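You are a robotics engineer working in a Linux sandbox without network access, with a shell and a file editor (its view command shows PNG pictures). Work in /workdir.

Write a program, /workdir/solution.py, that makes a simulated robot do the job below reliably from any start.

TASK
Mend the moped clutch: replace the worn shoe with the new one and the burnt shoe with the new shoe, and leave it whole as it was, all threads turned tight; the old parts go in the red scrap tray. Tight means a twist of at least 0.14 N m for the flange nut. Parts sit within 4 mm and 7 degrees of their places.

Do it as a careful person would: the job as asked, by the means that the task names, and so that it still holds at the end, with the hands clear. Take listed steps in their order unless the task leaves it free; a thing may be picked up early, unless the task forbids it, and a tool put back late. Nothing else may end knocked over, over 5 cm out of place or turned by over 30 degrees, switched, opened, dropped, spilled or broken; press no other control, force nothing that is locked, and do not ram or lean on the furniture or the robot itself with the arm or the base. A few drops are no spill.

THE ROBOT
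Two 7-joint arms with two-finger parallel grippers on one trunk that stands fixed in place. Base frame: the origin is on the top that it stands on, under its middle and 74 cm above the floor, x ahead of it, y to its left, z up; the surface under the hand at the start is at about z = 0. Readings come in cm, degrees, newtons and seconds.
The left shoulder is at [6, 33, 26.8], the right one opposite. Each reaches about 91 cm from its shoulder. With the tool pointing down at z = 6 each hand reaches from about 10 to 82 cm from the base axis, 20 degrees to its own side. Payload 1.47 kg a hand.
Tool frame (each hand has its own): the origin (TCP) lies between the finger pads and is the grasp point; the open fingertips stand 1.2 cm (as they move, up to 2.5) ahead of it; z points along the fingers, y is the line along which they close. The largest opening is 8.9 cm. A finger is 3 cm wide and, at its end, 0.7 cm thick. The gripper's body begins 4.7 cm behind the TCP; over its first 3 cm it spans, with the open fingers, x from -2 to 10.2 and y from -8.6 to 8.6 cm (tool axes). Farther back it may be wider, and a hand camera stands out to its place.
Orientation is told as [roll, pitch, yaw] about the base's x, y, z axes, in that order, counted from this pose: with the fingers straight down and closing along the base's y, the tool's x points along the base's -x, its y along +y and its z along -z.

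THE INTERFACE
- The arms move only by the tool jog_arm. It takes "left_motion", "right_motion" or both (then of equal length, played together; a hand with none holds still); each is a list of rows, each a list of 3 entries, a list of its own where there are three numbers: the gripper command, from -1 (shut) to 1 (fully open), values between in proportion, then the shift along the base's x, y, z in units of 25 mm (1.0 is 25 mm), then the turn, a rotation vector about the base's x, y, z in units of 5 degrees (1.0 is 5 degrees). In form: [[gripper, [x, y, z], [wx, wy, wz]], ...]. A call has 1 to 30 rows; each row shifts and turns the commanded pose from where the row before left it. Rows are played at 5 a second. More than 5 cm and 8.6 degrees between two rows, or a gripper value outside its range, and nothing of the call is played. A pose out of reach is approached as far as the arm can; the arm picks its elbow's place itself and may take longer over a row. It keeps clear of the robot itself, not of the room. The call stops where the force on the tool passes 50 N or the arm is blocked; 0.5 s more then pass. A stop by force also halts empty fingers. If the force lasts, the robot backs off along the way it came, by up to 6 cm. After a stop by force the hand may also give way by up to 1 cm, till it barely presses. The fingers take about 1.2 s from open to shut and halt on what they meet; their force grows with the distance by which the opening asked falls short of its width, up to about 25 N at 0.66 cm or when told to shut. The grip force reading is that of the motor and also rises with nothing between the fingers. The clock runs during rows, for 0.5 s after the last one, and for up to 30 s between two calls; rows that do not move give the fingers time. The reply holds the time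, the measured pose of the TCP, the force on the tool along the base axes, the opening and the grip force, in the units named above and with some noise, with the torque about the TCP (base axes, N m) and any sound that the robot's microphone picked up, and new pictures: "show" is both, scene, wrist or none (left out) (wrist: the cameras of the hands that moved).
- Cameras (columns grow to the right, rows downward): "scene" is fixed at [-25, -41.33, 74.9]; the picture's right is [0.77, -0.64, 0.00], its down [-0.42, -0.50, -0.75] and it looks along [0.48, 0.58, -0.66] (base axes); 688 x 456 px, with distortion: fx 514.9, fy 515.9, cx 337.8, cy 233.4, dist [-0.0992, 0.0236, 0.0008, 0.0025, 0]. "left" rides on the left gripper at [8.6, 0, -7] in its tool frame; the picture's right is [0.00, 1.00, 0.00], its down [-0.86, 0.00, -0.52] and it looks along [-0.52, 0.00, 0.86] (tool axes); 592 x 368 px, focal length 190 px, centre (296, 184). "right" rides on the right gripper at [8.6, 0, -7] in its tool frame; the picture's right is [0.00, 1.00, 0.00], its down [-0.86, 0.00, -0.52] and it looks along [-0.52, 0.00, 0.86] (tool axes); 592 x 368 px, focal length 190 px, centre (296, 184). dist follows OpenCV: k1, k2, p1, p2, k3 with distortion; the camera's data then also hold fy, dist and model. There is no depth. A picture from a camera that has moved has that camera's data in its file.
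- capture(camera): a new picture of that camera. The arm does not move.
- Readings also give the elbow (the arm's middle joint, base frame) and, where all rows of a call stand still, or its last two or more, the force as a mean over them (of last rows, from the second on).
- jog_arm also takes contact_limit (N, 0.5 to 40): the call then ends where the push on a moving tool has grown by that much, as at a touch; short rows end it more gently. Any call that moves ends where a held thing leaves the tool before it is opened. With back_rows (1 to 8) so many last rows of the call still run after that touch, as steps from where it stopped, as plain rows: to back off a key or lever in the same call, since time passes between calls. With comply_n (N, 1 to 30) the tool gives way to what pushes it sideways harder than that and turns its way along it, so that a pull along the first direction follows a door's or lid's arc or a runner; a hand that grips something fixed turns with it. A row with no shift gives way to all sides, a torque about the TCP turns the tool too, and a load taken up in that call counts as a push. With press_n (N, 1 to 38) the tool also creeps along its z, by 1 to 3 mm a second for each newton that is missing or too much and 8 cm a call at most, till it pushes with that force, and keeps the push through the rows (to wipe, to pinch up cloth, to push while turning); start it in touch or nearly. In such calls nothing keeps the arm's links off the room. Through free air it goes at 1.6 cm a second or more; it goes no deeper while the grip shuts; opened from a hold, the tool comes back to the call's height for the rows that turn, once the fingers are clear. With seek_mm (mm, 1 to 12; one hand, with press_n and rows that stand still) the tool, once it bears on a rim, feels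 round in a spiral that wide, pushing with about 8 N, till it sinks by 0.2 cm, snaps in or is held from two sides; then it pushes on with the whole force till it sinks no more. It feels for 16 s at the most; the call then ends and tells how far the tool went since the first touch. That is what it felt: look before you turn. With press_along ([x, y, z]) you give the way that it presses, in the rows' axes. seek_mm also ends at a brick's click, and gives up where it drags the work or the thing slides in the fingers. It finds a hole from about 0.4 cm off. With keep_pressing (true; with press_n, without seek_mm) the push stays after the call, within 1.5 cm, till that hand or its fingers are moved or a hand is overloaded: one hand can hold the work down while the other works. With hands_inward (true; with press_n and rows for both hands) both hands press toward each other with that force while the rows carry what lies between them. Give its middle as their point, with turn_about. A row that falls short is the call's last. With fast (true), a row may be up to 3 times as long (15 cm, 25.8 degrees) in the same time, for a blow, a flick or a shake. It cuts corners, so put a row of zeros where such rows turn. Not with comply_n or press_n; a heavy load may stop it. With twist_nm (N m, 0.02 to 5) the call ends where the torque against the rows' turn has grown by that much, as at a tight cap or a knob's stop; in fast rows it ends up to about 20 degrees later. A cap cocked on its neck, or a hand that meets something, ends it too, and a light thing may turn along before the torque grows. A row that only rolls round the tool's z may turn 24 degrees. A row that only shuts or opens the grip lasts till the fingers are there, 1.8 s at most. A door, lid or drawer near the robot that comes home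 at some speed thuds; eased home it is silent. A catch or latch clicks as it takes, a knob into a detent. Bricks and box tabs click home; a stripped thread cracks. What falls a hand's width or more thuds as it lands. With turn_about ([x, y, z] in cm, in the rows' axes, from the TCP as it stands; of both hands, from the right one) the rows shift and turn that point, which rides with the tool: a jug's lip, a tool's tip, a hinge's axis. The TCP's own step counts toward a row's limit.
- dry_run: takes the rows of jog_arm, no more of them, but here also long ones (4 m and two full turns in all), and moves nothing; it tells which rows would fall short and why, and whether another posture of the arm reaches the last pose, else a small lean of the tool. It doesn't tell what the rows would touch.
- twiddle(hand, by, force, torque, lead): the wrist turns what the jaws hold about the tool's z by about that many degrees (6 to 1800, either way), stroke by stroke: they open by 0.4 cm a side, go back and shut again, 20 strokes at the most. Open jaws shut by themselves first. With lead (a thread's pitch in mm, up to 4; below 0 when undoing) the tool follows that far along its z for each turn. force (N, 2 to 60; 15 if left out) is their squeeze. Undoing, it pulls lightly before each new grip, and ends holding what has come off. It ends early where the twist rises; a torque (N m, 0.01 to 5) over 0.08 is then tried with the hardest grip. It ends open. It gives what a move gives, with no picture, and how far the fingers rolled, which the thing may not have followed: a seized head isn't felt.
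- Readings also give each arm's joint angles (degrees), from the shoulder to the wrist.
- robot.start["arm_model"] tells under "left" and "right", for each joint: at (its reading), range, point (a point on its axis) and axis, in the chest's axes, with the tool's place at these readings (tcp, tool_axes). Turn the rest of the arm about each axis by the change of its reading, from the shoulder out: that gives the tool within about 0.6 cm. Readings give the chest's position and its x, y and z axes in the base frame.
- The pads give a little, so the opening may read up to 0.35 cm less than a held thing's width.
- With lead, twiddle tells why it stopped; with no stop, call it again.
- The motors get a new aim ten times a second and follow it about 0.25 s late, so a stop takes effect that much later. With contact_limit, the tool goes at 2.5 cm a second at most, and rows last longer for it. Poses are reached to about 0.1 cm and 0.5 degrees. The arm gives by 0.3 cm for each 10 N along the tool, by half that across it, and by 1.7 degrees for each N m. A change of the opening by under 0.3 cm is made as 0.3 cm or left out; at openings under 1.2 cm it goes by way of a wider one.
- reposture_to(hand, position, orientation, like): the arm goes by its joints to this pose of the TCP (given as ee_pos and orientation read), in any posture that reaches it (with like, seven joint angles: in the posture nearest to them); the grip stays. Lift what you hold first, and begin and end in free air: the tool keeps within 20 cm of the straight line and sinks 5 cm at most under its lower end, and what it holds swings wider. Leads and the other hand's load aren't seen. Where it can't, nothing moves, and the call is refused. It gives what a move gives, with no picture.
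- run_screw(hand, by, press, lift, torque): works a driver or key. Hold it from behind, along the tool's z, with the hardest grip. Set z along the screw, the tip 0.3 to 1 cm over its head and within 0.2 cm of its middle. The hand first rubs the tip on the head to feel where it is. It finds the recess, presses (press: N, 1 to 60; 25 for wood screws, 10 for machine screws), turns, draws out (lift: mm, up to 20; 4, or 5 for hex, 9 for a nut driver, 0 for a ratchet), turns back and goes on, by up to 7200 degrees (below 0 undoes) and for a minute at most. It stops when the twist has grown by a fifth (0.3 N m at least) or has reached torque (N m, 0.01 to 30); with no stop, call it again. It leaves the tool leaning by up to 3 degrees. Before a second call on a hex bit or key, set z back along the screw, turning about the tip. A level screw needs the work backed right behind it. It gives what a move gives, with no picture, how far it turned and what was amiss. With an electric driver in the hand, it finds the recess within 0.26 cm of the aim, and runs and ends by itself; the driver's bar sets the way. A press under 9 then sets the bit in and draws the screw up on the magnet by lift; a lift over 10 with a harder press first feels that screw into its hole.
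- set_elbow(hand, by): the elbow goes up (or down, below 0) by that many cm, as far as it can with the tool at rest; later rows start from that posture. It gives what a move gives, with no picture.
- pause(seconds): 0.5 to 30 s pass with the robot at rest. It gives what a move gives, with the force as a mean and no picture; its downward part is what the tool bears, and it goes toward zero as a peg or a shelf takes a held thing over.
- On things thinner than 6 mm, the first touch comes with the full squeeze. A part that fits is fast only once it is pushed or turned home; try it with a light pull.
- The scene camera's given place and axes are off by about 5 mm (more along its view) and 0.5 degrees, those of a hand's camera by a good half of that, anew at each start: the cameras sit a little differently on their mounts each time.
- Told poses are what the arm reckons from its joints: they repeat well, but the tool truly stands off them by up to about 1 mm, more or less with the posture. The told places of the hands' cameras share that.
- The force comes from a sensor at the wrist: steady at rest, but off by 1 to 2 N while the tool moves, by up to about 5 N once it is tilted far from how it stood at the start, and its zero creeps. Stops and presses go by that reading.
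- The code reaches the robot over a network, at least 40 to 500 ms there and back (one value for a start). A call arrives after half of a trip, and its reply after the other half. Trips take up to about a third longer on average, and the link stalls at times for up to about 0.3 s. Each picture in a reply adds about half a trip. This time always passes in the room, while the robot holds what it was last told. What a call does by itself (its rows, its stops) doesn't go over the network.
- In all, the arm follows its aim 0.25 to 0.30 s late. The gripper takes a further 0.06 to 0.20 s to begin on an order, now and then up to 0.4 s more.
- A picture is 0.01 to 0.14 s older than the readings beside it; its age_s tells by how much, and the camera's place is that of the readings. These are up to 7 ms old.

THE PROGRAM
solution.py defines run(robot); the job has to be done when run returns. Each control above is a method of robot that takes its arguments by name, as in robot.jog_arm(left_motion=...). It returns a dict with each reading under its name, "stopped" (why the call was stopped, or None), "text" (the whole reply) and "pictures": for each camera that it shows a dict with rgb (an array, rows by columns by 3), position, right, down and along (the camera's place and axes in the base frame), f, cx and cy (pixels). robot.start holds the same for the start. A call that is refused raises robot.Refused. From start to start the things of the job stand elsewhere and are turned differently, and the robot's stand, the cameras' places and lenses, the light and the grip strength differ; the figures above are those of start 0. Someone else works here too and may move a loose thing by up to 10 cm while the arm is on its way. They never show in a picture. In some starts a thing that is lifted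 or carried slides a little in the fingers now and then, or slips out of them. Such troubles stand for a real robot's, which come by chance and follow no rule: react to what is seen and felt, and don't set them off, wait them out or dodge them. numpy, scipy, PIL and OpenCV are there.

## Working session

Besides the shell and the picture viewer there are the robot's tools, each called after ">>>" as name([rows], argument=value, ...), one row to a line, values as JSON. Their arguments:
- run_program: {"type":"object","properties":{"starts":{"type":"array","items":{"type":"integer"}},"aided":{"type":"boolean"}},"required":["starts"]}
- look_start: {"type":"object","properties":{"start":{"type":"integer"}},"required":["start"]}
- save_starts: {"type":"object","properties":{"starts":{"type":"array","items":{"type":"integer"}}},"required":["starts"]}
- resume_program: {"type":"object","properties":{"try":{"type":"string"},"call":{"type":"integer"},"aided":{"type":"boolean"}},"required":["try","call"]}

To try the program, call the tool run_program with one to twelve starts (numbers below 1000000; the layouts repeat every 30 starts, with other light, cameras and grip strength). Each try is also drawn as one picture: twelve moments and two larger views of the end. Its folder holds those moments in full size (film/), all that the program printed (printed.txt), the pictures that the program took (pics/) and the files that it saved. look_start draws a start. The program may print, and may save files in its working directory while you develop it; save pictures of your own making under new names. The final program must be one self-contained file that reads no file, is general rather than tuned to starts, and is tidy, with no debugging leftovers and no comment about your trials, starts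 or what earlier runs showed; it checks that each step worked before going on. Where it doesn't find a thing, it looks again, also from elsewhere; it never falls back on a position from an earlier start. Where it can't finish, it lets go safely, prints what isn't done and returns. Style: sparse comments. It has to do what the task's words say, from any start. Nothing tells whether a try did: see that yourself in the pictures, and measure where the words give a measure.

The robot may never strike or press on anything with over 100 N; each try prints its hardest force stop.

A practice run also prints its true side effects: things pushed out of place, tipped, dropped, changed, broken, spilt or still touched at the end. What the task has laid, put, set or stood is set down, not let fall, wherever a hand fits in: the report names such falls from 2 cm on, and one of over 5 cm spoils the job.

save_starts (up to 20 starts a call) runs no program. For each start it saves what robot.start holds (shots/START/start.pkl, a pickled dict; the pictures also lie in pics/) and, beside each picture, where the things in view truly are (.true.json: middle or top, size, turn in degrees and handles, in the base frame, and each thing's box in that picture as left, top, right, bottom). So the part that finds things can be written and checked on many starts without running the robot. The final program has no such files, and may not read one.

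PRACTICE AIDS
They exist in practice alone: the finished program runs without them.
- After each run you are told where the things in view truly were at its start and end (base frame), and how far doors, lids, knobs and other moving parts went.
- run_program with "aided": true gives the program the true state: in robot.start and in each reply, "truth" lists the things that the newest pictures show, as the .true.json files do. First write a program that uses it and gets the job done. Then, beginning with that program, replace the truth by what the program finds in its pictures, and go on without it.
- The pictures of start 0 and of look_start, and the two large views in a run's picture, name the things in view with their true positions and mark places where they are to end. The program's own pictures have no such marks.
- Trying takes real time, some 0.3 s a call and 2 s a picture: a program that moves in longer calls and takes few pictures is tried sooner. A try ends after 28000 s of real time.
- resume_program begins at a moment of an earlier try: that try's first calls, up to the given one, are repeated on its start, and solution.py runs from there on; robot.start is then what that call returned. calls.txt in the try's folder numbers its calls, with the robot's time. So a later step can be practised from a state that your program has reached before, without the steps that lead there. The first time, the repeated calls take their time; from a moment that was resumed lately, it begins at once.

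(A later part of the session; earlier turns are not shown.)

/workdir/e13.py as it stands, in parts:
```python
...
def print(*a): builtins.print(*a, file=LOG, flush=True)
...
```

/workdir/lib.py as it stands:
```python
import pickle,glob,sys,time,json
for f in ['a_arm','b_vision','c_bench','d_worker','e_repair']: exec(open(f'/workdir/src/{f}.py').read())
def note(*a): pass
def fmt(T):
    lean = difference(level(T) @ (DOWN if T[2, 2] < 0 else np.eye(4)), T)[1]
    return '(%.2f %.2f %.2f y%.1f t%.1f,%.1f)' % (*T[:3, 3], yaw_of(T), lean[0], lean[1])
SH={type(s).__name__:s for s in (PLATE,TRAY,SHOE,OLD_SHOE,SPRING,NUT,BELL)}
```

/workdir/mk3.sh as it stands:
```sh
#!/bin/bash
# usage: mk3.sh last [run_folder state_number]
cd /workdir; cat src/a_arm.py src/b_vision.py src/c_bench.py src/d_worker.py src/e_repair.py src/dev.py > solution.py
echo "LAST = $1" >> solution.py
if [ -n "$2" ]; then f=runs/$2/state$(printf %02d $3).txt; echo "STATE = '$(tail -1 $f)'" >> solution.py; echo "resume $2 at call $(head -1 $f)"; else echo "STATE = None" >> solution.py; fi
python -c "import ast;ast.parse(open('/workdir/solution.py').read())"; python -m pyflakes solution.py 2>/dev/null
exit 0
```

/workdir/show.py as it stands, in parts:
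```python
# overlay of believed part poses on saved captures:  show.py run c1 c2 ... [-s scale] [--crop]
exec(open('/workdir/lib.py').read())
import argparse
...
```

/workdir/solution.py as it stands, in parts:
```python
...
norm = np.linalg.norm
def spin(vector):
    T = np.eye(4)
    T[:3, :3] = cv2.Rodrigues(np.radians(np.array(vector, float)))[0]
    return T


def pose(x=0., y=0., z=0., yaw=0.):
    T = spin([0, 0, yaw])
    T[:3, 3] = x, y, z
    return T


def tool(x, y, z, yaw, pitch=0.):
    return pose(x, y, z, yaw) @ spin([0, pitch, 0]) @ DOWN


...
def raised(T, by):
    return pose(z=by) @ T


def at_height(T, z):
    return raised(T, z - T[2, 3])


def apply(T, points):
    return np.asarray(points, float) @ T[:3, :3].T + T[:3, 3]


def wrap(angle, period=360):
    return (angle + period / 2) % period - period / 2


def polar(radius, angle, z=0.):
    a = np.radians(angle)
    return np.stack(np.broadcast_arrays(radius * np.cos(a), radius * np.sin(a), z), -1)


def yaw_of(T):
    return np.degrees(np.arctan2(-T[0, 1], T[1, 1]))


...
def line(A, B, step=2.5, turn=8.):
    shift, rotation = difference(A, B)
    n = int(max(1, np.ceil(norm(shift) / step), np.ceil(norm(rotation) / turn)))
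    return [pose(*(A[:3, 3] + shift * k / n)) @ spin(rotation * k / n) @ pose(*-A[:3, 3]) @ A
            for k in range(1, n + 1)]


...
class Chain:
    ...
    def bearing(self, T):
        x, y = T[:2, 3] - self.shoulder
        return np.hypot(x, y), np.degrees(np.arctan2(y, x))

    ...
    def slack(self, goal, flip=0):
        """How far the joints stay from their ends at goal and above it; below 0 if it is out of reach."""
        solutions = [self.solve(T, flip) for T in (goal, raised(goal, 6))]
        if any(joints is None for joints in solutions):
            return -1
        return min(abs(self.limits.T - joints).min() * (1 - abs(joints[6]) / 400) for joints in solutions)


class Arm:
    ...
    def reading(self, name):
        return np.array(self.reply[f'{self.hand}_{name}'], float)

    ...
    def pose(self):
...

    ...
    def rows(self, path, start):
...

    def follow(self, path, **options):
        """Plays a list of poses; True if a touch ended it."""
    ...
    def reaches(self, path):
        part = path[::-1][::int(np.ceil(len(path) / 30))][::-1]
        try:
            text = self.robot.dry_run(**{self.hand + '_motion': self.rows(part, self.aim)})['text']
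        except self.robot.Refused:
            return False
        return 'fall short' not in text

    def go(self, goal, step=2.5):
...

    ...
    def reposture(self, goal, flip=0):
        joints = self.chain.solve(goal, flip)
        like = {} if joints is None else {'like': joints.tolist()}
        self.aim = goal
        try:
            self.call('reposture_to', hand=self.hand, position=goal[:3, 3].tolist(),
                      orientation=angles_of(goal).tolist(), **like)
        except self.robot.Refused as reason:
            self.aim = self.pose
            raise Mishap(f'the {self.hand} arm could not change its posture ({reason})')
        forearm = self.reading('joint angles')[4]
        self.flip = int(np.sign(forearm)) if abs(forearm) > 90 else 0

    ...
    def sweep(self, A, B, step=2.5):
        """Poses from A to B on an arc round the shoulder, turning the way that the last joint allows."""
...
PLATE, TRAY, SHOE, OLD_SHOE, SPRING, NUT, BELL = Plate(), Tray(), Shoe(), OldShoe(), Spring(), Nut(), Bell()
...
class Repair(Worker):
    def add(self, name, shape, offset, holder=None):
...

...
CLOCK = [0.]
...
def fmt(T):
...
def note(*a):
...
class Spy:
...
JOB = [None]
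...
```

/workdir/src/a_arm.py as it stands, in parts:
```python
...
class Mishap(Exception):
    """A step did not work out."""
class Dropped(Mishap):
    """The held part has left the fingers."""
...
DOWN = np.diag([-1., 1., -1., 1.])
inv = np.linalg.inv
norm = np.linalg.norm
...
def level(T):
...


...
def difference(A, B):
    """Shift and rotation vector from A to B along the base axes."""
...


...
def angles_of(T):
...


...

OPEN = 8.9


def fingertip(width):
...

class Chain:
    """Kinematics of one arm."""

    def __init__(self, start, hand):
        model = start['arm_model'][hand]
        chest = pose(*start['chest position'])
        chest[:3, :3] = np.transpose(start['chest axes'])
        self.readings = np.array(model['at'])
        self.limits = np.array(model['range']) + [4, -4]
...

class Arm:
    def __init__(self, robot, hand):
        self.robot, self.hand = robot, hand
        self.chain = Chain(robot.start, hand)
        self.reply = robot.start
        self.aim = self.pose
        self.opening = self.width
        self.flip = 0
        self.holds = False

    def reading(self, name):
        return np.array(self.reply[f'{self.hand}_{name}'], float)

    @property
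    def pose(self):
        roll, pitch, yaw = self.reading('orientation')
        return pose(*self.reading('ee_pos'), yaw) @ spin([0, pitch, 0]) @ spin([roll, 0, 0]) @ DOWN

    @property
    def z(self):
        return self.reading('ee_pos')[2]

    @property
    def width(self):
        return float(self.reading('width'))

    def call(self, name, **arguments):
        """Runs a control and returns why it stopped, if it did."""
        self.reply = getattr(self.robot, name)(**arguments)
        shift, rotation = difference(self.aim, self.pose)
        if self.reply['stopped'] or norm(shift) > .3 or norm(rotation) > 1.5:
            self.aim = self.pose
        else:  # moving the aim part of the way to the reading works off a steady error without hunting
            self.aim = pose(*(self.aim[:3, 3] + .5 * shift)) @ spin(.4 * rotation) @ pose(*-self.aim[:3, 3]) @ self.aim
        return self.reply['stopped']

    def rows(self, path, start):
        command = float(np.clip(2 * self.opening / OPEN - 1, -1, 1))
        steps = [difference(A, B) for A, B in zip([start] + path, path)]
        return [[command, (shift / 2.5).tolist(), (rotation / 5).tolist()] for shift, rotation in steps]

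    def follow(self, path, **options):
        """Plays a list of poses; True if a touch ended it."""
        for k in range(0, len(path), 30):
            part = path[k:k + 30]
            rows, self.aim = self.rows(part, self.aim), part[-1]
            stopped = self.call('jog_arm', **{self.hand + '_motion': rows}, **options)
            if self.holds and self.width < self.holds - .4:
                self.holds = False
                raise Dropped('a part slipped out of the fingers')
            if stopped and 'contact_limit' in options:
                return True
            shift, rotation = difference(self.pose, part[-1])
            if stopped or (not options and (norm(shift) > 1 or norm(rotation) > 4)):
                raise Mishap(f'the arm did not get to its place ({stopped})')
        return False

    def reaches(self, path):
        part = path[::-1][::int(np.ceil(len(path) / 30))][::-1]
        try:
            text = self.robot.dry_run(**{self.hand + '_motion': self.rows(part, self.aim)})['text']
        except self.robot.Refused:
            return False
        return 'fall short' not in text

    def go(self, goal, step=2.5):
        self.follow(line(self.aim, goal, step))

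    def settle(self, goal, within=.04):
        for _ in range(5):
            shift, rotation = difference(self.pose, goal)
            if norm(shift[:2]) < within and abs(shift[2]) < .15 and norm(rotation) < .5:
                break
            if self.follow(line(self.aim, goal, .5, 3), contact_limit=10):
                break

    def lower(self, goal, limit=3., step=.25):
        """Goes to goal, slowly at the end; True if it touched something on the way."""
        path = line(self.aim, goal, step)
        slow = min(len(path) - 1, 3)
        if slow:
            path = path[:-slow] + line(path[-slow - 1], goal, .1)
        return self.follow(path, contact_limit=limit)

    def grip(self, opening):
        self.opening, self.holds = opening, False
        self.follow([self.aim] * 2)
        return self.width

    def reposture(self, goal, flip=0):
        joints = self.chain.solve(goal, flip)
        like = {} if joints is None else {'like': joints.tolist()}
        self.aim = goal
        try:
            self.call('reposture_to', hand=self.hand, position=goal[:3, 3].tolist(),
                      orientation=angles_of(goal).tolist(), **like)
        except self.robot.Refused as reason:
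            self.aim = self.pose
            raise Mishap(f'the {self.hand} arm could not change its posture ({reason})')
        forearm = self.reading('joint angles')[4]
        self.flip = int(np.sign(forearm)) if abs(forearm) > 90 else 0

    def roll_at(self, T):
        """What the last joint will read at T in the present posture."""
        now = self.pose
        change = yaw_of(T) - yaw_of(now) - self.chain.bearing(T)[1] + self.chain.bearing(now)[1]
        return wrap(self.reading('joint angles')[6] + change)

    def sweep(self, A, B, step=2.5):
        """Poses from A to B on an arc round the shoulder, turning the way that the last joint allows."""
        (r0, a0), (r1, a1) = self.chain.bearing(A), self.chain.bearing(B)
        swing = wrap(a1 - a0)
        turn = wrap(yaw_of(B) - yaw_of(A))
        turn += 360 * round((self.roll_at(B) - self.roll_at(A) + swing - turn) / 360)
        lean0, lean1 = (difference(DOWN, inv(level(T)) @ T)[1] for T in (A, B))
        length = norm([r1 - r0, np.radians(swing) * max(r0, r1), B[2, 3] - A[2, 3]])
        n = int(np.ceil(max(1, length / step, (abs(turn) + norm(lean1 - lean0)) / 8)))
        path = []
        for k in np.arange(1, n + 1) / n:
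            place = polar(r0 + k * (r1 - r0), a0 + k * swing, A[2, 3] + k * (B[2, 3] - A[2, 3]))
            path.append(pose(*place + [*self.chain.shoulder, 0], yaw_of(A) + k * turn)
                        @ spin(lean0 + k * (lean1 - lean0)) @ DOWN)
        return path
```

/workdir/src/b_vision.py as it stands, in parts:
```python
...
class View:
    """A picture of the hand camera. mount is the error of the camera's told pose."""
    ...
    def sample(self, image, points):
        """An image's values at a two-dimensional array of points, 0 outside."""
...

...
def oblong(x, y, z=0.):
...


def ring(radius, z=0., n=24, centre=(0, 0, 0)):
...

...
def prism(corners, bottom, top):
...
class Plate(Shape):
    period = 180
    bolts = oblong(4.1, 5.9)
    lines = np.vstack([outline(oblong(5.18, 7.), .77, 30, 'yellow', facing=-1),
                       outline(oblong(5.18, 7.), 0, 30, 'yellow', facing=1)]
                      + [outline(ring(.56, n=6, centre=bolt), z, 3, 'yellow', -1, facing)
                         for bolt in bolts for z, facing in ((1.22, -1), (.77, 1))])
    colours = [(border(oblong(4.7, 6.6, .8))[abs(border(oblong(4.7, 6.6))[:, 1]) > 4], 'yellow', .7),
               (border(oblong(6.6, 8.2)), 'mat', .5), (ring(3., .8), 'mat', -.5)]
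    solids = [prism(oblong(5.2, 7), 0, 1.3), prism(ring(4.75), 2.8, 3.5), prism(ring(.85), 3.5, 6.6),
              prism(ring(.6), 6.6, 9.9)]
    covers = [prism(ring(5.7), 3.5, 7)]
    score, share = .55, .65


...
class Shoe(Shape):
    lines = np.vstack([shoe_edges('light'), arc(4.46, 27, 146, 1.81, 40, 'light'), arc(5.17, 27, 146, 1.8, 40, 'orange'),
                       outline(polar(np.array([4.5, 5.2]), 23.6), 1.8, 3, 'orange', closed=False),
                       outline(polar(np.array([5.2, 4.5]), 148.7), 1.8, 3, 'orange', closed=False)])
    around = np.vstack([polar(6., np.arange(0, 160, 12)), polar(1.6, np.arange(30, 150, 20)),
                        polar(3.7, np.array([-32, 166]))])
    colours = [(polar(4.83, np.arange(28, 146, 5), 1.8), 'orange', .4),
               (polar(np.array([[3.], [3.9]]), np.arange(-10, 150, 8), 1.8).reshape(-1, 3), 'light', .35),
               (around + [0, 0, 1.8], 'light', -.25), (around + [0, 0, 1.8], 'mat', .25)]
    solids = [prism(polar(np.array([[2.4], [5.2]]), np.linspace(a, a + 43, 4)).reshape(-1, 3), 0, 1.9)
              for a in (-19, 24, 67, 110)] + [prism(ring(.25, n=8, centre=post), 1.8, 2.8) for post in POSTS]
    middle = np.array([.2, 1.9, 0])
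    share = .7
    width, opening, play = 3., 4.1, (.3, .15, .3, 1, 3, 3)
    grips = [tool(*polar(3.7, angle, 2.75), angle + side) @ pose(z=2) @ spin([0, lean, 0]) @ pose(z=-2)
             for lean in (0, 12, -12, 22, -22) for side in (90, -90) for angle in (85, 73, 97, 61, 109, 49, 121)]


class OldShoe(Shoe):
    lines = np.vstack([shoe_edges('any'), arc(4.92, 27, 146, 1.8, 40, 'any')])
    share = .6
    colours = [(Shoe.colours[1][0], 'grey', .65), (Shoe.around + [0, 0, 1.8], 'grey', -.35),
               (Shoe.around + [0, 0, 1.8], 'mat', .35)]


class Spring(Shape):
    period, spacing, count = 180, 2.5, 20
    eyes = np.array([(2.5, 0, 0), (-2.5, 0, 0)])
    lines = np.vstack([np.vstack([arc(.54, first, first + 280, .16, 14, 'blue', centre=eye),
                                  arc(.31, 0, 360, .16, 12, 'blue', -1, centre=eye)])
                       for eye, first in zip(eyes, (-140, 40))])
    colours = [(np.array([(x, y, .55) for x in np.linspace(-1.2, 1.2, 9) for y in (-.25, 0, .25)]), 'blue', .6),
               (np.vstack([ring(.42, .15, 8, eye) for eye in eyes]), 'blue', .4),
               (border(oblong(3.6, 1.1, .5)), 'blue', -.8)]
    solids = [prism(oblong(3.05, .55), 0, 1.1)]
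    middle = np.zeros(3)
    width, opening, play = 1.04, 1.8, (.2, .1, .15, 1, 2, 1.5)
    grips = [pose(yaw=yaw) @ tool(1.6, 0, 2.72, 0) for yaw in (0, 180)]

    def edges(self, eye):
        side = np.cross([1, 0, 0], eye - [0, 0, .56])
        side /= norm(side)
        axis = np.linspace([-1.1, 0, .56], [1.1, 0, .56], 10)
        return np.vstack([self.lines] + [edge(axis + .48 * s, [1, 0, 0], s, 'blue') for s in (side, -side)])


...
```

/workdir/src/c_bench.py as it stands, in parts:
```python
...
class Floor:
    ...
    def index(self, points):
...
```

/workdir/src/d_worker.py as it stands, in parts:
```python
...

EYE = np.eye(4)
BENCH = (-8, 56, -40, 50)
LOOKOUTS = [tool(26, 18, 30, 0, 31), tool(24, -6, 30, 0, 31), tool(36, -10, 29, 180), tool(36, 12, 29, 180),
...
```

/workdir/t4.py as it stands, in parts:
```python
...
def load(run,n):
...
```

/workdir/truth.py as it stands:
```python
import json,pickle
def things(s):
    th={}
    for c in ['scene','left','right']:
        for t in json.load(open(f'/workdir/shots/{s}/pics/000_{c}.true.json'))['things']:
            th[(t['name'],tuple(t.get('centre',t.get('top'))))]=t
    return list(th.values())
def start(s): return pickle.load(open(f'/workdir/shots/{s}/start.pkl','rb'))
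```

```bash
cd /workdir && python - <<'E' > shoes_list.txt
from truth import *
import numpy as np
out=[]
for s in range(30):
    seen=set()
    for t in things(s):
        if t['name']=='new shoe':
            p=t['centre']
            if tuple(p) in seen: continue
            seen.add(tuple(p))
            if np.hypot(p[0]-6,p[1]-33)<22.5: out.append((s,p[0],p[1],t['yaw']))
print(out)
E
cat > x5.py <<E

SHOES = $(cat shoes_list.txt)
def run(robot):
    robot = Spy(robot); job = Repair(robot); JOB[0] = job
    L, R = job.arm, Arm(robot, 'right')
    R.go(at_height(R.aim, 36)); R.reposture(tool(38, -38, 36, 180))
    L.go(at_height(L.aim, 34)); L.reposture(tool(24, 12, 20, 130))
    def ok(arm, T):
        arm.opening = 4.1
        path = arm.sweep(arm.aim, raised(T, 6.5), 4) + line(raised(T, 6.5), T, 2.5)
        path = path[::-1][::int(np.ceil(len(path) / 30))][::-1]
        return 'fall short' not in robot.r.dry_run(**{arm.hand + '_motion': arm.rows(path, arm.aim)})['text']
    def wrist_r(T): return norm(apply(T, [0, 0, -25])[:2] - L.chain.shoulder)
    for s, x, y, yaw in SHOES:
        P = pose(x, y, 0, yaw) @ pose(*-SHOE.middle); out = []
        for lean in (0, 10, 18, 26):
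            good = []
            opts = [(P @ tool(*polar(3.7, a, 1.0), a + side) @ spin([0, l, 0]) @ pose(z=-2), a) for l in {lean, -lean} for side in (90, -90) for a in range(37, 134, 12)]
            opts = sorted(opts, key=lambda o: -wrist_r(o[0]))[:14]
            good = [(a, round(wrist_r(T)), round(wrap(yaw_of(T) - L.chain.bearing(T)[1] - 180)), int(L.chain.slack(T) > 0)) for T, a in opts if ok(L, T)]
            out.append('L%d: %d/%d %s' % (lean, len(good), sum(g[3] for g in good), good[0][:3] if good else ''))
            if sum(g[3] for g in good) >= 3: break
        note(s, 'r%.0f' % np.hypot(x - 6, y - 33), *out)
    for r in (24, 21, 19, 18, 17):
        for k in (180, 90):
            T = tool(*(polar(r, -45) + [6, 33, 0])[:2], 8, -45 + k)
            if ok(L, at_height(T, 2.75)):
                t0 = CLOCK[0]
                try: L.follow(L.sweep(L.aim, T))
                except Mishap as e: note(e)
                note(r, k, fmt(T), fmt(L.pose), L.reading('joint angles').round().astype(int), L.reading('elbow'), CLOCK[0] - t0)
                L.follow(L.sweep(L.aim, tool(24, 12, 20, 130))); note('    back', L.reading('joint angles').round().astype(int))
            else: note(r, k, 'no')
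E
./mk3.sh 0 && cat x5.py >> solution.py
```

```text
(no output)
```

>>> run_program(starts=[2], aided=true)

```text
start 2: the program ran to its end; ended at 241 s after 1108 calls; force stops 0; side effects: none; picture: runs/027_start2/film.png
truly, at the start (base frame, cm): new shoe middle [30.5, 12.8, 1.4], turned -3.0 degrees; new shoe middle [32.7, -0.1, 1.4], turned 47.0 degrees; blue shoe spring middle [19.7, 5.7, 5.9], turned 175.0 degrees; clutch bell middle [19.5, 3.0, 6.1], turned -90.0 degrees; flange nut middle [19.5, 3.0, 9.3], turned -90.0 degrees; worn shoe middle [21.4, 2.8, 4.9], turned -90.0 degrees; burnt shoe middle [17.6, 3.2, 4.9], turned 90.0 degrees; red scrap tray top [20.5, -16.5, 0.4], turned -90.0 degrees; clutch leaflet middle [51.1, 3.1, 13.3], turned -93.0 degrees; red plug cap middle [31.4, 43.8, 3.4], turned -90.0 degrees; red scrap tray middle [20.5, -16.5, 1.3], turned -90.0 degrees; long head nut middle [26.0, 40.6, 2.1], turned -90.0 degrees; long head nut middle [26.0, 45.0, 2.1], turned -90.0 degrees; new spark plug middle [31.4, 51.6, 4.7], turned -90.0 degrees; long head nut middle [26.0, 49.4, 2.1], turned -90.0 degrees; wooden peg board middle [23.8, 47.2, 1.2], turned -90.0 degrees
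truly, at the end (base frame, cm): new shoe middle [30.5, 12.8, 1.4], turned -3.0 degrees; new shoe middle [32.7, -0.1, 1.4], turned 47.0 degrees; blue shoe spring middle [19.7, 5.7, 5.9], turned 175.0 degrees; clutch bell middle [19.5, 3.0, 6.1], turned -90.0 degrees; flange nut middle [19.5, 3.0, 9.3], turned -90.0 degrees; worn shoe middle [21.4, 2.8, 4.9], turned -90.0 degrees; burnt shoe middle [17.6, 3.2, 4.9], turned 90.0 degrees; red scrap tray top [20.5, -16.5, 0.4], turned -90.0 degrees; clutch leaflet middle [51.1, 3.1, 13.3], turned -93.0 degrees; long head nut middle [26.0, 40.6, 2.1], turned -90.0 degrees; red scrap tray middle [20.5, -16.5, 1.3], turned -90.0 degrees; hollow dowel middle [15.6, 40.6, 1.6], turned -90.0 degrees; red plug cap middle [31.4, 43.8, 3.4], turned -90.0 degrees; long head nut middle [26.0, 45.0, 2.1], turned -90.0 degrees; wooden peg board middle [23.8, 47.2, 1.2], turned -90.0 degrees; long head nut middle [26.0, 49.4, 2.1], turned -90.0 degrees
```

```bash
cd /workdir && cat runs/027_start2/log.txt
```

```text
[4 9] 0 r17 L0: 12/0 (49, 19, -86) L10: 14/0 (97, 22, -45) L18: 14/13 (109, 25, 146)
[4 9] 1 r18 L0: 12/0 (133, 20, -102) L10: 14/0 (97, 23, -133) L18: 14/12 (85, 26, -143)
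[4 9] 3 r17 L0: 8/0 (133, 20, -130) L10: 13/4 (133, 23, -130)
[4 9] 4 r13 L0: 0/0  L10: 0/0  L18: 12/0 (109, 20, 140) L26: 13/9 (121, 24, 151)
[4 9] 5 r17 L0: 0/0  L10: 12/0 (37, 22, -164) L18: 14/5 (37, 25, -164)
[4 9] 6 r17 L0: 14/0 (109, 19, -91) L10: 14/0 (61, 21, -131) L18: 14/12 (49, 24, -142)
[4 9] 7 r14 L0: 0/0  L10: 5/0 (97, 18, -48) L18: 13/0 (109, 21, 142) L26: 14/11 (121, 25, 152)
[4 9] 7 r17 L0: 6/0 (133, 20, -133) L10: 13/4 (133, 23, -134)
[4 9] 8 r18 L0: 13/0 (49, 20, -94) L10: 14/0 (109, 22, 137) L18: 14/14 (121, 25, 147)
[4 9] 9 r16 L0: 11/0 (61, 18, -88) L10: 14/0 (109, 21, 132) L18: 14/9 (121, 24, 142)
[4 9] 10 r21 L0: 14/0 (61, 23, -92) L10: 14/14 (121, 25, 140)
[4 9] 12 r16 L0: 4/0 (37, 19, -54) L10: 13/0 (49, 22, 137) L18: 14/11 (61, 25, 148)
[4 9] 14 r20 L0: 14/0 (37, 23, -24) L10: 14/7 (37, 27, 156)
[4 9] 16 r21 L0: 14/0 (97, 23, -94) L10: 14/14 (49, 25, -136)
[4 9] 17 r22 L0: 5/2 (121, 25, 45) L10: 3/0 (85, 27, -169) L18: 0/0  L26: 0/0 
[4 9] 17 r22 L0: 14/4 (133, 24, -155)
[4 9] 18 r20 L0: 14/0 (133, 23, -113) L10: 13/11 (109, 26, -134)
[4 9] 19 r16 L0: 7/0 (85, 18, -88) L10: 14/0 (133, 20, 132) L18: 14/4 (133, 23, -48)
[4 9] 20 r12 L0: 0/0  L10: 0/0  L18: 7/0 (37, 19, -132) L26: 12/0 (37, 22, -133)
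[4 9] 21 r19 L0: 13/0 (37, 20, 16) L10: 14/4 (37, 24, -164)
[4 9] 22 r17 L0: 14/0 (85, 19, -93) L10: 14/0 (37, 21, -133) L18: 14/10 (37, 24, -134)
[4 9] 23 r15 L0: 2/0 (37, 18, -76) L10: 12/0 (73, 20, -45) L18: 14/9 (85, 23, 145)
[4 9] 24 r13 L0: 0/0  L10: 7/0 (61, 18, -135) L18: 13/0 (49, 21, -146) L26: 14/9 (49, 24, -146)
[4 9] 25 r18 L0: 8/0 (37, 21, -34) L10: 14/6 (37, 25, 146)
[4 9] 26 r15 L0: 2/0 (133, 18, -124) L10: 11/0 (121, 21, -135) L18: 12/10 (109, 24, -146)
[4 9] 27 r13 L0: 0/0  L10: 3/0 (133, 19, 3) L18: 7/1 (133, 23, 3) L26: 10/5 (133, 26, -177)
[4 9] 28 r18 L0: 2/0 (133, 18, -28) L10: 14/0 (133, 22, 152) L18: 13/9 (133, 26, 153)
[5 202] 24 180 (22.97 16.03 8.00 y135.0 t0.0,0.0) (23.04 16.06 7.98 y135.2 t0.0,0.0) [ 45 -32   0 173   0  39   0] [-1.91 41.01 54.39] 193.6
[6 204]     back [ 48 -39   2 155   1  64  -1]
[7 207] 24 90 (22.97 16.03 8.00 y45.0 t0.0,0.0) (22.90 16.06 7.98 y44.9 t0.2,0.2) [ 62 -34 -22 172 -18  41 -78] [ 1.99 44.6  53.89] 3.1
[8 210]     back [ 47 -38   2 155   1  63  -2]
[9 212] 21 180 (20.85 18.15 8.00 y135.0 t0.0,0.0) (20.87 18.22 8.03 y135.0 t0.1,0.1) [ 45 -43   0 178   0  44   0] [-5.3  44.31 51.89] 2.1
[10 214]     back [ 48 -38   2 155   1  63  -1]
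[11 217] 21 90 (20.85 18.15 8.00 y45.0 t0.0,0.0) (20.87 18.13 7.97 y45.1 t-0.2,0.1) [ 59 -44 -21 178 -20  46 -77] [-1.09 48.39 51.18] 3.0
[12 220]     back [ 48 -38   1 155   1  63  -2]
[13 222] 19 180 (19.44 19.56 8.00 y135.0 t0.0,0.0) (19.41 19.57 7.99 y135.2 t-0.0,0.3) [ 62 -54 -27 181 -27  53  17] [-1.9  52.41 47.99] 2.2
[14 224]     back [ 75 -42 -23 154 -17  66  14]
[15 227] 19 90 (19.44 19.56 8.00 y45.0 t0.0,0.0) (19.41 19.57 7.98 y44.8 t-0.1,0.1) [ 76 -62 -46 179 -46  62 -60] [ 3.69 57.21 44.  ] 3.1
[16 230]     back [ 76 -42 -23 154 -17  66  15]
[17 233] 18 180 (18.73 20.27 8.00 y135.0 t0.0,0.0) (18.74 20.29 7.99 y135.0 t-0.2,0.2) [ 74 -66 -46 181 -46  66  30] [ 2.49 58.51 41.79] 2.5
[18 235]     back [ 97 -51 -40 153 -32  73  29]
[19 238] 18 90 (18.73 20.27 8.00 y45.0 t0.0,0.0) (18.74 20.22 8.06 y44.7 t-0.1,0.0) [ 86 -80 -60 179 -60  81 -50] [ 8.81 61.71 34.31] 3.1
[20 241]     back [ 97 -51 -41 153 -32  73  29]
[20 241] 17 180 no
[20 241] 17 90 no
```

```bash
cd /workdir && python show.py 023_start2 105 168 10 8 -s 1.3 --crop 46 0 546 330
```

```text
(no output)
```

View /workdir/v/m.png

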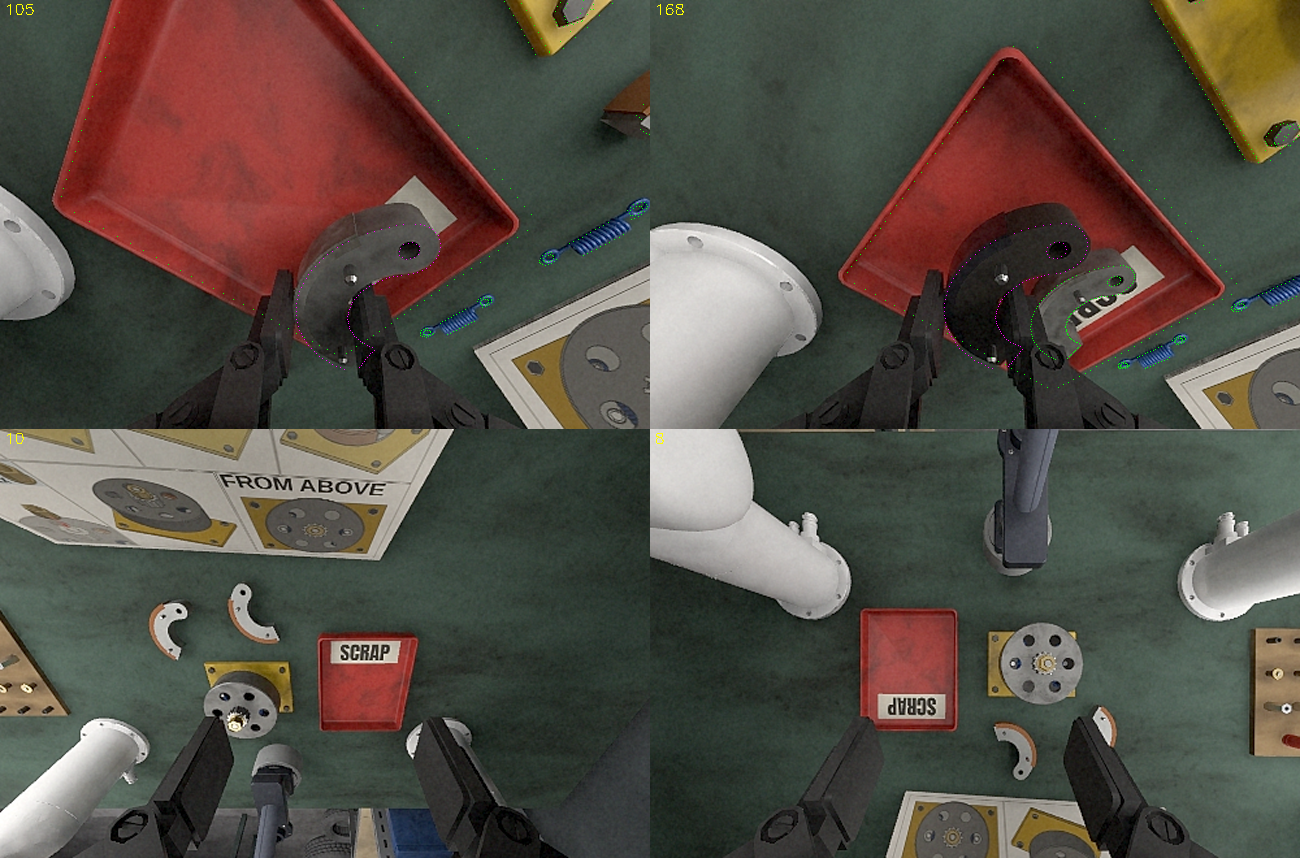

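```bash
cd /workdir && cat > t6.py <<'E'
exec(open('/workdir/lib.py').read())
ims=[]
xs=np.arange(90,-40,-.25); ys=np.arange(100,-90,-.25)
grid=np.stack(np.meshgrid(xs,ys,[0.],indexing='ij'),-1)[:,:,0]
for n in (14,6):
    pic,T,w,M,parts,truth=pickle.load(open(f'runs/023_start2/c{n:03d}.pkl','rb')); v=View(pic,M,T,w)
    im=(255*(v.sample(v.rgb,grid)/255)**.6).astype(np.uint8)[...,::-1].copy()
    for y in range(-80,100,20): cv2.putText(im,str(y),(int((100-y)*4),12),0,.4,(0,255,255)); cv2.line(im,(int((100-y)*4),0),(int((100-y)*4),519),(0,90,90))
    for x in range(-20,90,20): cv2.putText(im,str(x),(2,int((90-x)*4)),0,.4,(0,255,255))
    ims.append(im)
cv2.imwrite('v/m.png',np.hstack(ims))
E
python t6.py
```

```text
(no output)
```

View /workdir/v/m.png

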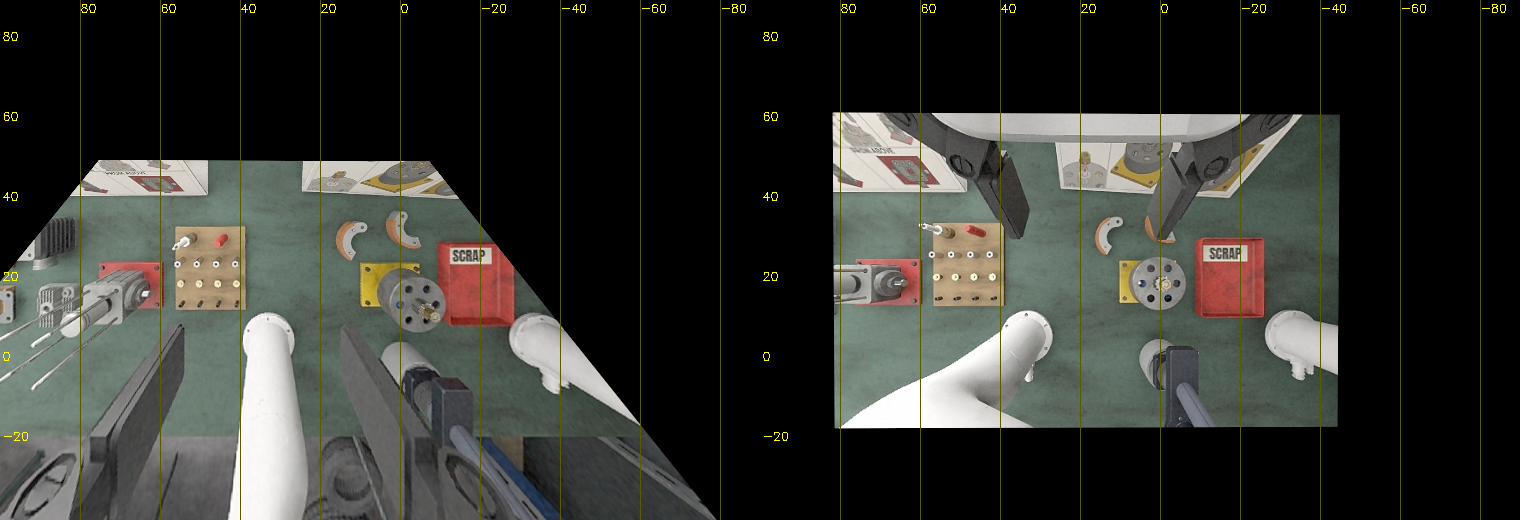

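```bash
cd /workdir && grep -H "held" runs/*/log.txt | grep -v "still held" | awk '{print}' | sed 's/runs\///; s/\/log.txt//' | cut -c1-130 | tail -50; grep -H -i "sound\|STOP" runs/*/log.txt | cut -c1-200 | tail
```

```text
019_start1:[123 402] held worn shoe ok n86 0.72 d[ 0.01 -0.19  0.12] r[-0.4  2.6 -0.8]
019_start1:[157 465] held new shoe ok n101 0.91 d[-0.1   0.02 -0.04] r[ 0.1  0.1 -0.9]
019_start1:[198 538]    STOP stopped in row 11 (left hand): the held thing left the tool; the commanded pose is now the measured o
021_start1:[122 400] held worn shoe ok n62 0.74 d[-0.01 -0.14  0.17] r[-0.2  0.7 -2.5]
021_start1:[164 472] held new shoe ok n101 0.91 d[-0.04  0.03  0.04] r[-0.1 -0.2 -0.2]
021_start1:[208 549] held burnt shoe ok n63 0.73 d[ 0.18 -0.26  0.17] r[-1.3  1.4  2.5]
021_start1:[242 619] held new shoe ok n103 0.85 d[-0.03 -0.28 -0.1 ] r[0.4 0.2 0.4]
021_start1:[247 624] held new shoe ok n102 0.86 d[ 0.02 -0.02  0.06] r[ 0.  -0.   0.1]
023_start16:[113 384] held worn shoe ok n68 0.80 d[ 0.11 -0.25  0.05] r[-1.3  2.5  3.1]
023_start16:[126 411] held new shoe ok n112 0.92 d[ 0.01 -0.2   0.06] r[ 0.1  0.1 -0.9]
023_start16:[131 417] held new shoe ok n111 0.93 d[ 0.02 -0.   -0.05] r[ 0.3  0.4 -0.3]
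023_start16:[172 486] held burnt shoe ok n70 0.81 d[ 0.08 -0.3   0.04] r[0.3 1.7 3.3]
023_start16:[198 536] held new shoe ok n90 0.79 d[-0.08  0.03  0.01] r[ 0.4  0.2 -0.2]
023_start16:[202 540] held new shoe ok n92 0.81 d[-0.03 -0.02 -0.03] r[-0.   0.   0.1]
023_start16:[236 596] held spring ok n39 0.83 d[-0.    0.07 -0.11] r[-0.5 -0.3  0.4]
023_start16:[251 622] held spring ok n48 0.98 d[0.05 0.07 0.1 ] r[-0.1 -1.   0.1]
023_start16:[269 650] held bell ok n98 0.85 d[-0.01 -0.14 -0.04] r[-0.1  0.3 -0.2]
023_start16:[286 682] held nut ok n23 0.79 d[ 0.07  0.05 -0.05] r[-0.  -0.5  0. ]
023_start2:[105 374] held worn shoe ok n67 0.81 d[ 0.2  -0.13  0.06] r[-1.3  1.9  0.7]
023_start2:[119 407] held new shoe ok n104 0.93 d[-0.11 -0.06  0.02] r[ 0.1  0.1 -0.8]
023_start2:[168 492] held burnt shoe ok n60 0.71 d[ 0.24 -0.07  0.11] r[-1.2  2.3  2.4]
023_start2:[183 521] held new shoe ok n99 0.82 d[ 0.08 -0.14 -0.04] r[ 0.4  0.2 -0.6]
023_start2:[213 585] held spring ok n38 0.84 d[-0.07  0.16 -0.08] r[-0.2  0.5 -0.3]
023_start2:[232 618] held spring ok n44 0.90 d[-0.16 -0.14 -0.15] r[ 0.1 -0.5 -0.9]
023_start2:[247 646] held bell ok n101 0.87 d[-0.02  0.09 -0.  ] r[-0.5 -0.1 -0.3]
023_start2:[261 677] held nut ok n22 0.79 d[-0.03 -0.04 -0.12] r[ 0.  -0.9  0. ]
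023_start26:[106 372] held worn shoe ok n75 0.89 d[ 0.06 -0.22 -0.02] r[0.  1.8 1.2]
023_start26:[120 401] held new shoe ok n106 0.91 d[ 0.03 -0.06 -0.02] r[ 0.1 -0.1  1.5]
023_start27:[122 383] held worn shoe ok n69 0.79 d[ 0.26 -0.13  0.07] r[-0.8  0.8  2.5]
runs/016_start1/log.txt:move  t 508.7 p [33.91, -0.12, 13.09] o [0.0, -0.1, 55.3] F [0.3, -0.5, 0.0] M [0.08, 0.03, -0.01] w 3.81 gf 0.1 stop None
runs/016_start1/log.txt:move  t 509.8 p [33.97, -0.03, 12.98] o [0.0, 0.4, 54.8] F [0.2, -0.6, 0.1] M [0.08, 0.02, -0.01] w 3.81 gf 0.2 stop None
runs/016_start1/log.txt:move  t 516.1 p [34.04, -0.06, 6.61] o [0.1, -0.1, 54.8] F [0.4, -0.4, 0.4] M [0.04, 0.04, 0.0] w 3.81 gf 0.0 stop stopped in row 27 (left hand): the force on the tool changed 
runs/016_start1/log.txt:move  t 517.1 p [33.89, 0.03, 10.57] o [0.0, -0.1, 54.8] F [0.1, -0.8, -0.2] M [0.12, 0.0, -0.02] w 3.81 gf 0.0 stop None
runs/019_start1/log.txt:[198 538]    STOP stopped in row 11 (left hand): the held thing left the tool; the commanded pose is now the measured one
runs/021_start1/log.txt:[263 650]    STOP stopped in row 4 (left hand): the force on the tool passed its limit a [24.67, 2.87, 7.78] 2.04
runs/021_start1/log.txt:[263 650] FAILED Mishap('the arm did not get to its place (stopped in row 4 (left hand): the force on the tool passed its limit at 62 N (the readings are from after the stop); 
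runs/023_start16/log.txt:[292 845] twiddle the twist at the wrist rose to the torque asked for (24.53 -1.97 11.45 y171.9 t-0.8,-0.4) 2.64 t: 844.9 | left_ee_pos: [24.53, -1.97, 11.45] | left_orientati
runs/023_start2/log.txt:[270 836] twiddle the twist at the wrist rose to the torque asked for (19.49 3.05 11.44 y-6.6 t-0.3,-1.1) 2.64 t: 835.6 | left_ee_pos: [19.49, 3.05, 11.44] | left_orientation: 
runs/024_start1/log.txt:[99 357] ['arm_model', 'chest axes', 'chest position', 'left_ee_pos', 'left_elbow', 'left_gripper_force', 'left_joint angles', 'left_mean force', 'left_moment', 'left_orientati
```

```bash
cd /workdir && mkdir -p old && cp -r src old/src_v1 && grep -h -A1 "insert nut\|insert spring\|insert bell" runs/023_start16/log.txt | cut -c1-150; python - <<'E'
import re
p='/workdir/src/a_arm.py'; s=open(p).read()
i=s.index('class Chain:')
s=s[:i]+'''class Arm:
    def __init__(self, robot, hand):
        self.robot, self.hand, self.reply = robot, hand, robot.start
        model = self.reply['arm_model'][hand]
        self.shoulder = (np.array(model['point'][0]) @ self.reply['chest axes'] + self.reply['chest position'])[:2]
        self.sense = np.sign(model['axis'][0][2])
        self.aim, self.opening, self.holds = self.pose, self.width, False

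    def reading(self, name):
        return np.array(self.reply[f'{self.hand}_{name}'], float)

    @property
    def pose(self):
        roll, pitch, yaw = self.reading('orientation')
        return pose(*self.reading('ee_pos'), yaw) @ spin([0, pitch, 0]) @ spin([roll, 0, 0]) @ DOWN

    @property
    def z(self):
        return self.reading('ee_pos')[2]

    @property
    def width(self):
        return float(self.reading('width'))

    # ---- postures

    def bearing(self, T):
        """Distance and direction from the shoulder."""
        x, y = T[:2, 3] - self.shoulder
        return np.hypot(x, y), np.degrees(np.arctan2(y, x))

    def roll(self, T):
        """The last joint's angle at T with the elbow upright."""
        return wrap(yaw_of(T) - self.bearing(T @ WRIST)[1] - 180)

    def over(self, T, z, roll=0):
        """The tool pointing down at height z over T."""
        return tool(*T[:2, 3], z, self.bearing(T)[1] + 180 + roll)

    def strain(self, T):
        """Grows as the wrist nears the shoulder or the last joint its end."""
        return 1.2 * max(0, 22 - self.bearing(T @ WRIST)[0]) ** 2 + (self.roll(T) / 105) ** 6

    @property
    def swivel(self):
        return abs(self.reading('joint angles')[2])

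    # ---- moves

    def call(self, name, **arguments):
        """Runs a control and returns why it stopped, or ''."""
        self.reply = getattr(self.robot, name)(**arguments)
        stopped = self.reply['stopped'] or ''
        shift, rotation = difference(self.aim, self.pose)
        if stopped or norm(shift) > .3 or norm(rotation) > 1.5:
            self.aim = self.pose
        else:  # moving the aim part of the way to the reading works off a steady error without hunting
            self.aim = pose(*(self.aim[:3, 3] + .5 * shift)) @ spin(.4 * rotation) @ pose(*-self.aim[:3, 3]) @ self.aim
        if self.holds and (self.width < .25 or 'left the tool' in stopped):
            self.holds = False
            raise Dropped('a part slipped out of the fingers')
        return stopped

    def rows(self, path):
        command = float(np.clip(2 * self.opening / OPEN - 1, -1, 1))
        steps = [difference(A, B) for A, B in zip([self.aim] + path, path)]
        return {self.hand + '_motion': [[command, (shift / 2.5).tolist(), (turn / 5).tolist()] for shift, turn in steps]}

    def follow(self, path, **options):
        """Plays a list of poses; True if a touch ended it."""
        for k in range(0, len(path), 30):
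            part = path[k:k + 30]
            rows, self.aim = self.rows(part), part[-1]
            stopped = self.call('jog_arm', **rows, **options)
            if stopped and 'contact_limit' in options:
                return True
            shift, rotation = difference(self.pose, part[-1])
            if stopped or (not options and (norm(shift) > 1 or norm(rotation) > 4)):
                raise Mishap(f'the arm did not get to its place ({stopped})')
        return False

    def reaches(self, path):
        try:
            reply = self.robot.dry_run(**self.rows(path[::-1][::int(np.ceil(len(path) / 30))][::-1]))
        except self.robot.Refused:
            return False
        return 'fall short' not in reply['text']

    def go(self, goal, step=2.5):
        self.follow(line(self.aim, goal, step))

    def settle(self, goal, within=.04):
        for _ in range(5):
            shift, rotation = difference(self.pose, goal)
            if norm(shift[:2]) < within and abs(shift[2]) < .15 and norm(rotation) < .5:
                break
            if self.follow(line(self.aim, goal, .5, 3), contact_limit=10):
                break

    def lower(self, goal, limit=3., step=.25):
        """Goes to goal, slowly at the end; True if it touched something on the way."""
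        path = line(self.aim, goal, step)
        slow = min(len(path) - 1, 3)
        if slow:
            path = path[:-slow] + line(path[-slow - 1], goal, .1)
        return self.follow(path, contact_limit=limit)

    def grip(self, opening):
        self.opening, self.holds = opening, False
        self.follow([self.aim] * 2)
        return self.width

    def reposture(self, goal):
        """Goes to goal and brings the elbow upright, in stages so that the hand keeps its place."""
        for stages in range(int(self.swivel / 25) + 1, 0, -1):
            like = self.reading('joint angles')
            like[::2] += ([self.sense * self.bearing(goal @ WRIST)[1], 0, 0, self.roll(goal)] - like[::2]) / stages
            self.aim = goal
            try:
                self.call('reposture_to', hand=self.hand, position=goal[:3, 3].tolist(),
                          orientation=angles_of(goal).tolist(), like=like.tolist())
                note('   reposture', like.round(), self.reading('joint angles').round(), self.reply['stopped'])
            except self.robot.Refused as reason:
                self.aim = self.pose
                raise Mishap(f'the {self.hand} arm could not change its posture ({reason})')

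    def sweep(self, A, B, step=2.5):
        """Poses from A to B on an arc round the shoulder, turning the way that the last joint allows."""
        (r0, a0), (r1, a1) = self.bearing(A), self.bearing(B)
        swing, turn = wrap(a1 - a0), wrap(yaw_of(B) - yaw_of(A))
        first, last = (wrap(self.roll(T) + self.reading('joint angles')[6] - self.roll(self.pose)) for T in (A, B))
        turn += 360 * round((last - first + swing - turn) / 360)
        lean0, lean1 = (difference(DOWN, inv(level(T)) @ T)[1] for T in (A, B))
        length = norm([r1 - r0, np.radians(swing) * max(r0, r1), B[2, 3] - A[2, 3]])
        n = int(np.ceil(max(1, length / step, (abs(turn) + norm(lean1 - lean0)) / 8)))
        path = []
        for k in np.arange(1, n + 1) / n:
            place = polar(r0 + k * (r1 - r0), a0 + k * swing, A[2, 3] + k * (B[2, 3] - A[2, 3]))
            path.append(pose(*place + [*self.shoulder, 0], yaw_of(A) + k * turn)
                        @ spin(lean0 + k * (lean1 - lean0)) @ DOWN)
        return path
'''
s=s.replace("OPEN = 8.9\n","OPEN = 8.9\nWRIST = pose(z=-25)\n")
s=s.replace("inv = np.linalg.inv","EYE = np.eye(4)\ninv = np.linalg.inv")
open(p,'w').write(s)

p='/workdir/src/b_vision.py'; s=open(p).read()
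old=s[s.index("    grips = [tool(*polar(3.7, angle, 2.75)"):s.index("class OldShoe")]
s=s.replace(old,'''    grips = [tool(*polar(3.7, angle, .75 + .024 * abs(lean)), angle + side) @ spin([0, lean, 0]) @ pose(z=-2)
             for lean in (0, 10, -10, 18, -18, 26, -26) for side in (90, -90)
             for angle in (85, 73, 97, 61, 109, 49, 121, 37, 133)]


''')
s=s.replace("tool(1.6, 0, 2.72, 0)","tool(1.9, 0, 2.72, 0)")
s=s.replace('''    solids = [prism(oblong(5.2, 7), 0, 1.3), prism(ring(4.75), 2.8, 3.5), prism(ring(.85), 3.5, 6.6),
              prism(ring(.6), 6.6, 9.9)]''','''    solids = [prism(oblong(5.2, 7), 0, .8), prism(ring(4.75), 2.8, 3.5), prism(ring(.85), 3.5, 6.6),
              prism(ring(.6), 6.6, 9.9)] + [prism(ring(.56, n=6, centre=bolt), 0, 1.25) for bolt in bolts]''')
open(p,'w').write(s)
E
```

```text
[237 597] insert spring (23.16 0.81 7.81 y175.9 t0.6,-0.3) (23.16 0.84 9.22 y175.9 t0.4,-0.5)
[238 600]    down True 0.2 (23.13 0.79 8.01 y175.8 t0.4,-0.5) [-0.1 -0.1  0.6] [ 0.02 -0.02  0.  ]
--
[256 627] insert spring (22.62 -4.61 7.97 y175.5 t0.1,-1.0) (22.61 -4.65 9.40 y175.5 t0.1,-0.8)
[257 629]    down True 0.23 (22.61 -4.61 8.20 y175.4 t0.1,-0.7) [-0.1  0.1  0.3] [-0.03 -0.01  0.  ]
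--
[271 652] insert bell (24.52 -2.01 9.44 y0.1 t-0.4,-0.3) (24.54 -2.03 16.19 y-0.0 t-0.3,-0.1)
[273 660]    down True 0.1 (24.51 -1.99 9.54 y0.1 t-0.3,-0.1) [-0.1  0.1 -3. ] [0.01 0.01 0.01]
--
[288 684] insert nut (24.54 -1.97 12.47 y119.8 t-0.4,-0.2) (24.54 -1.99 13.28 y119.8 t-0.6,-0.1)
[289 686]    down True -0.33 (24.53 -1.99 12.14 y119.8 t-0.6,-0.1) [-0.1  0.   0.3] [ 0.   -0.02  0.02]
```

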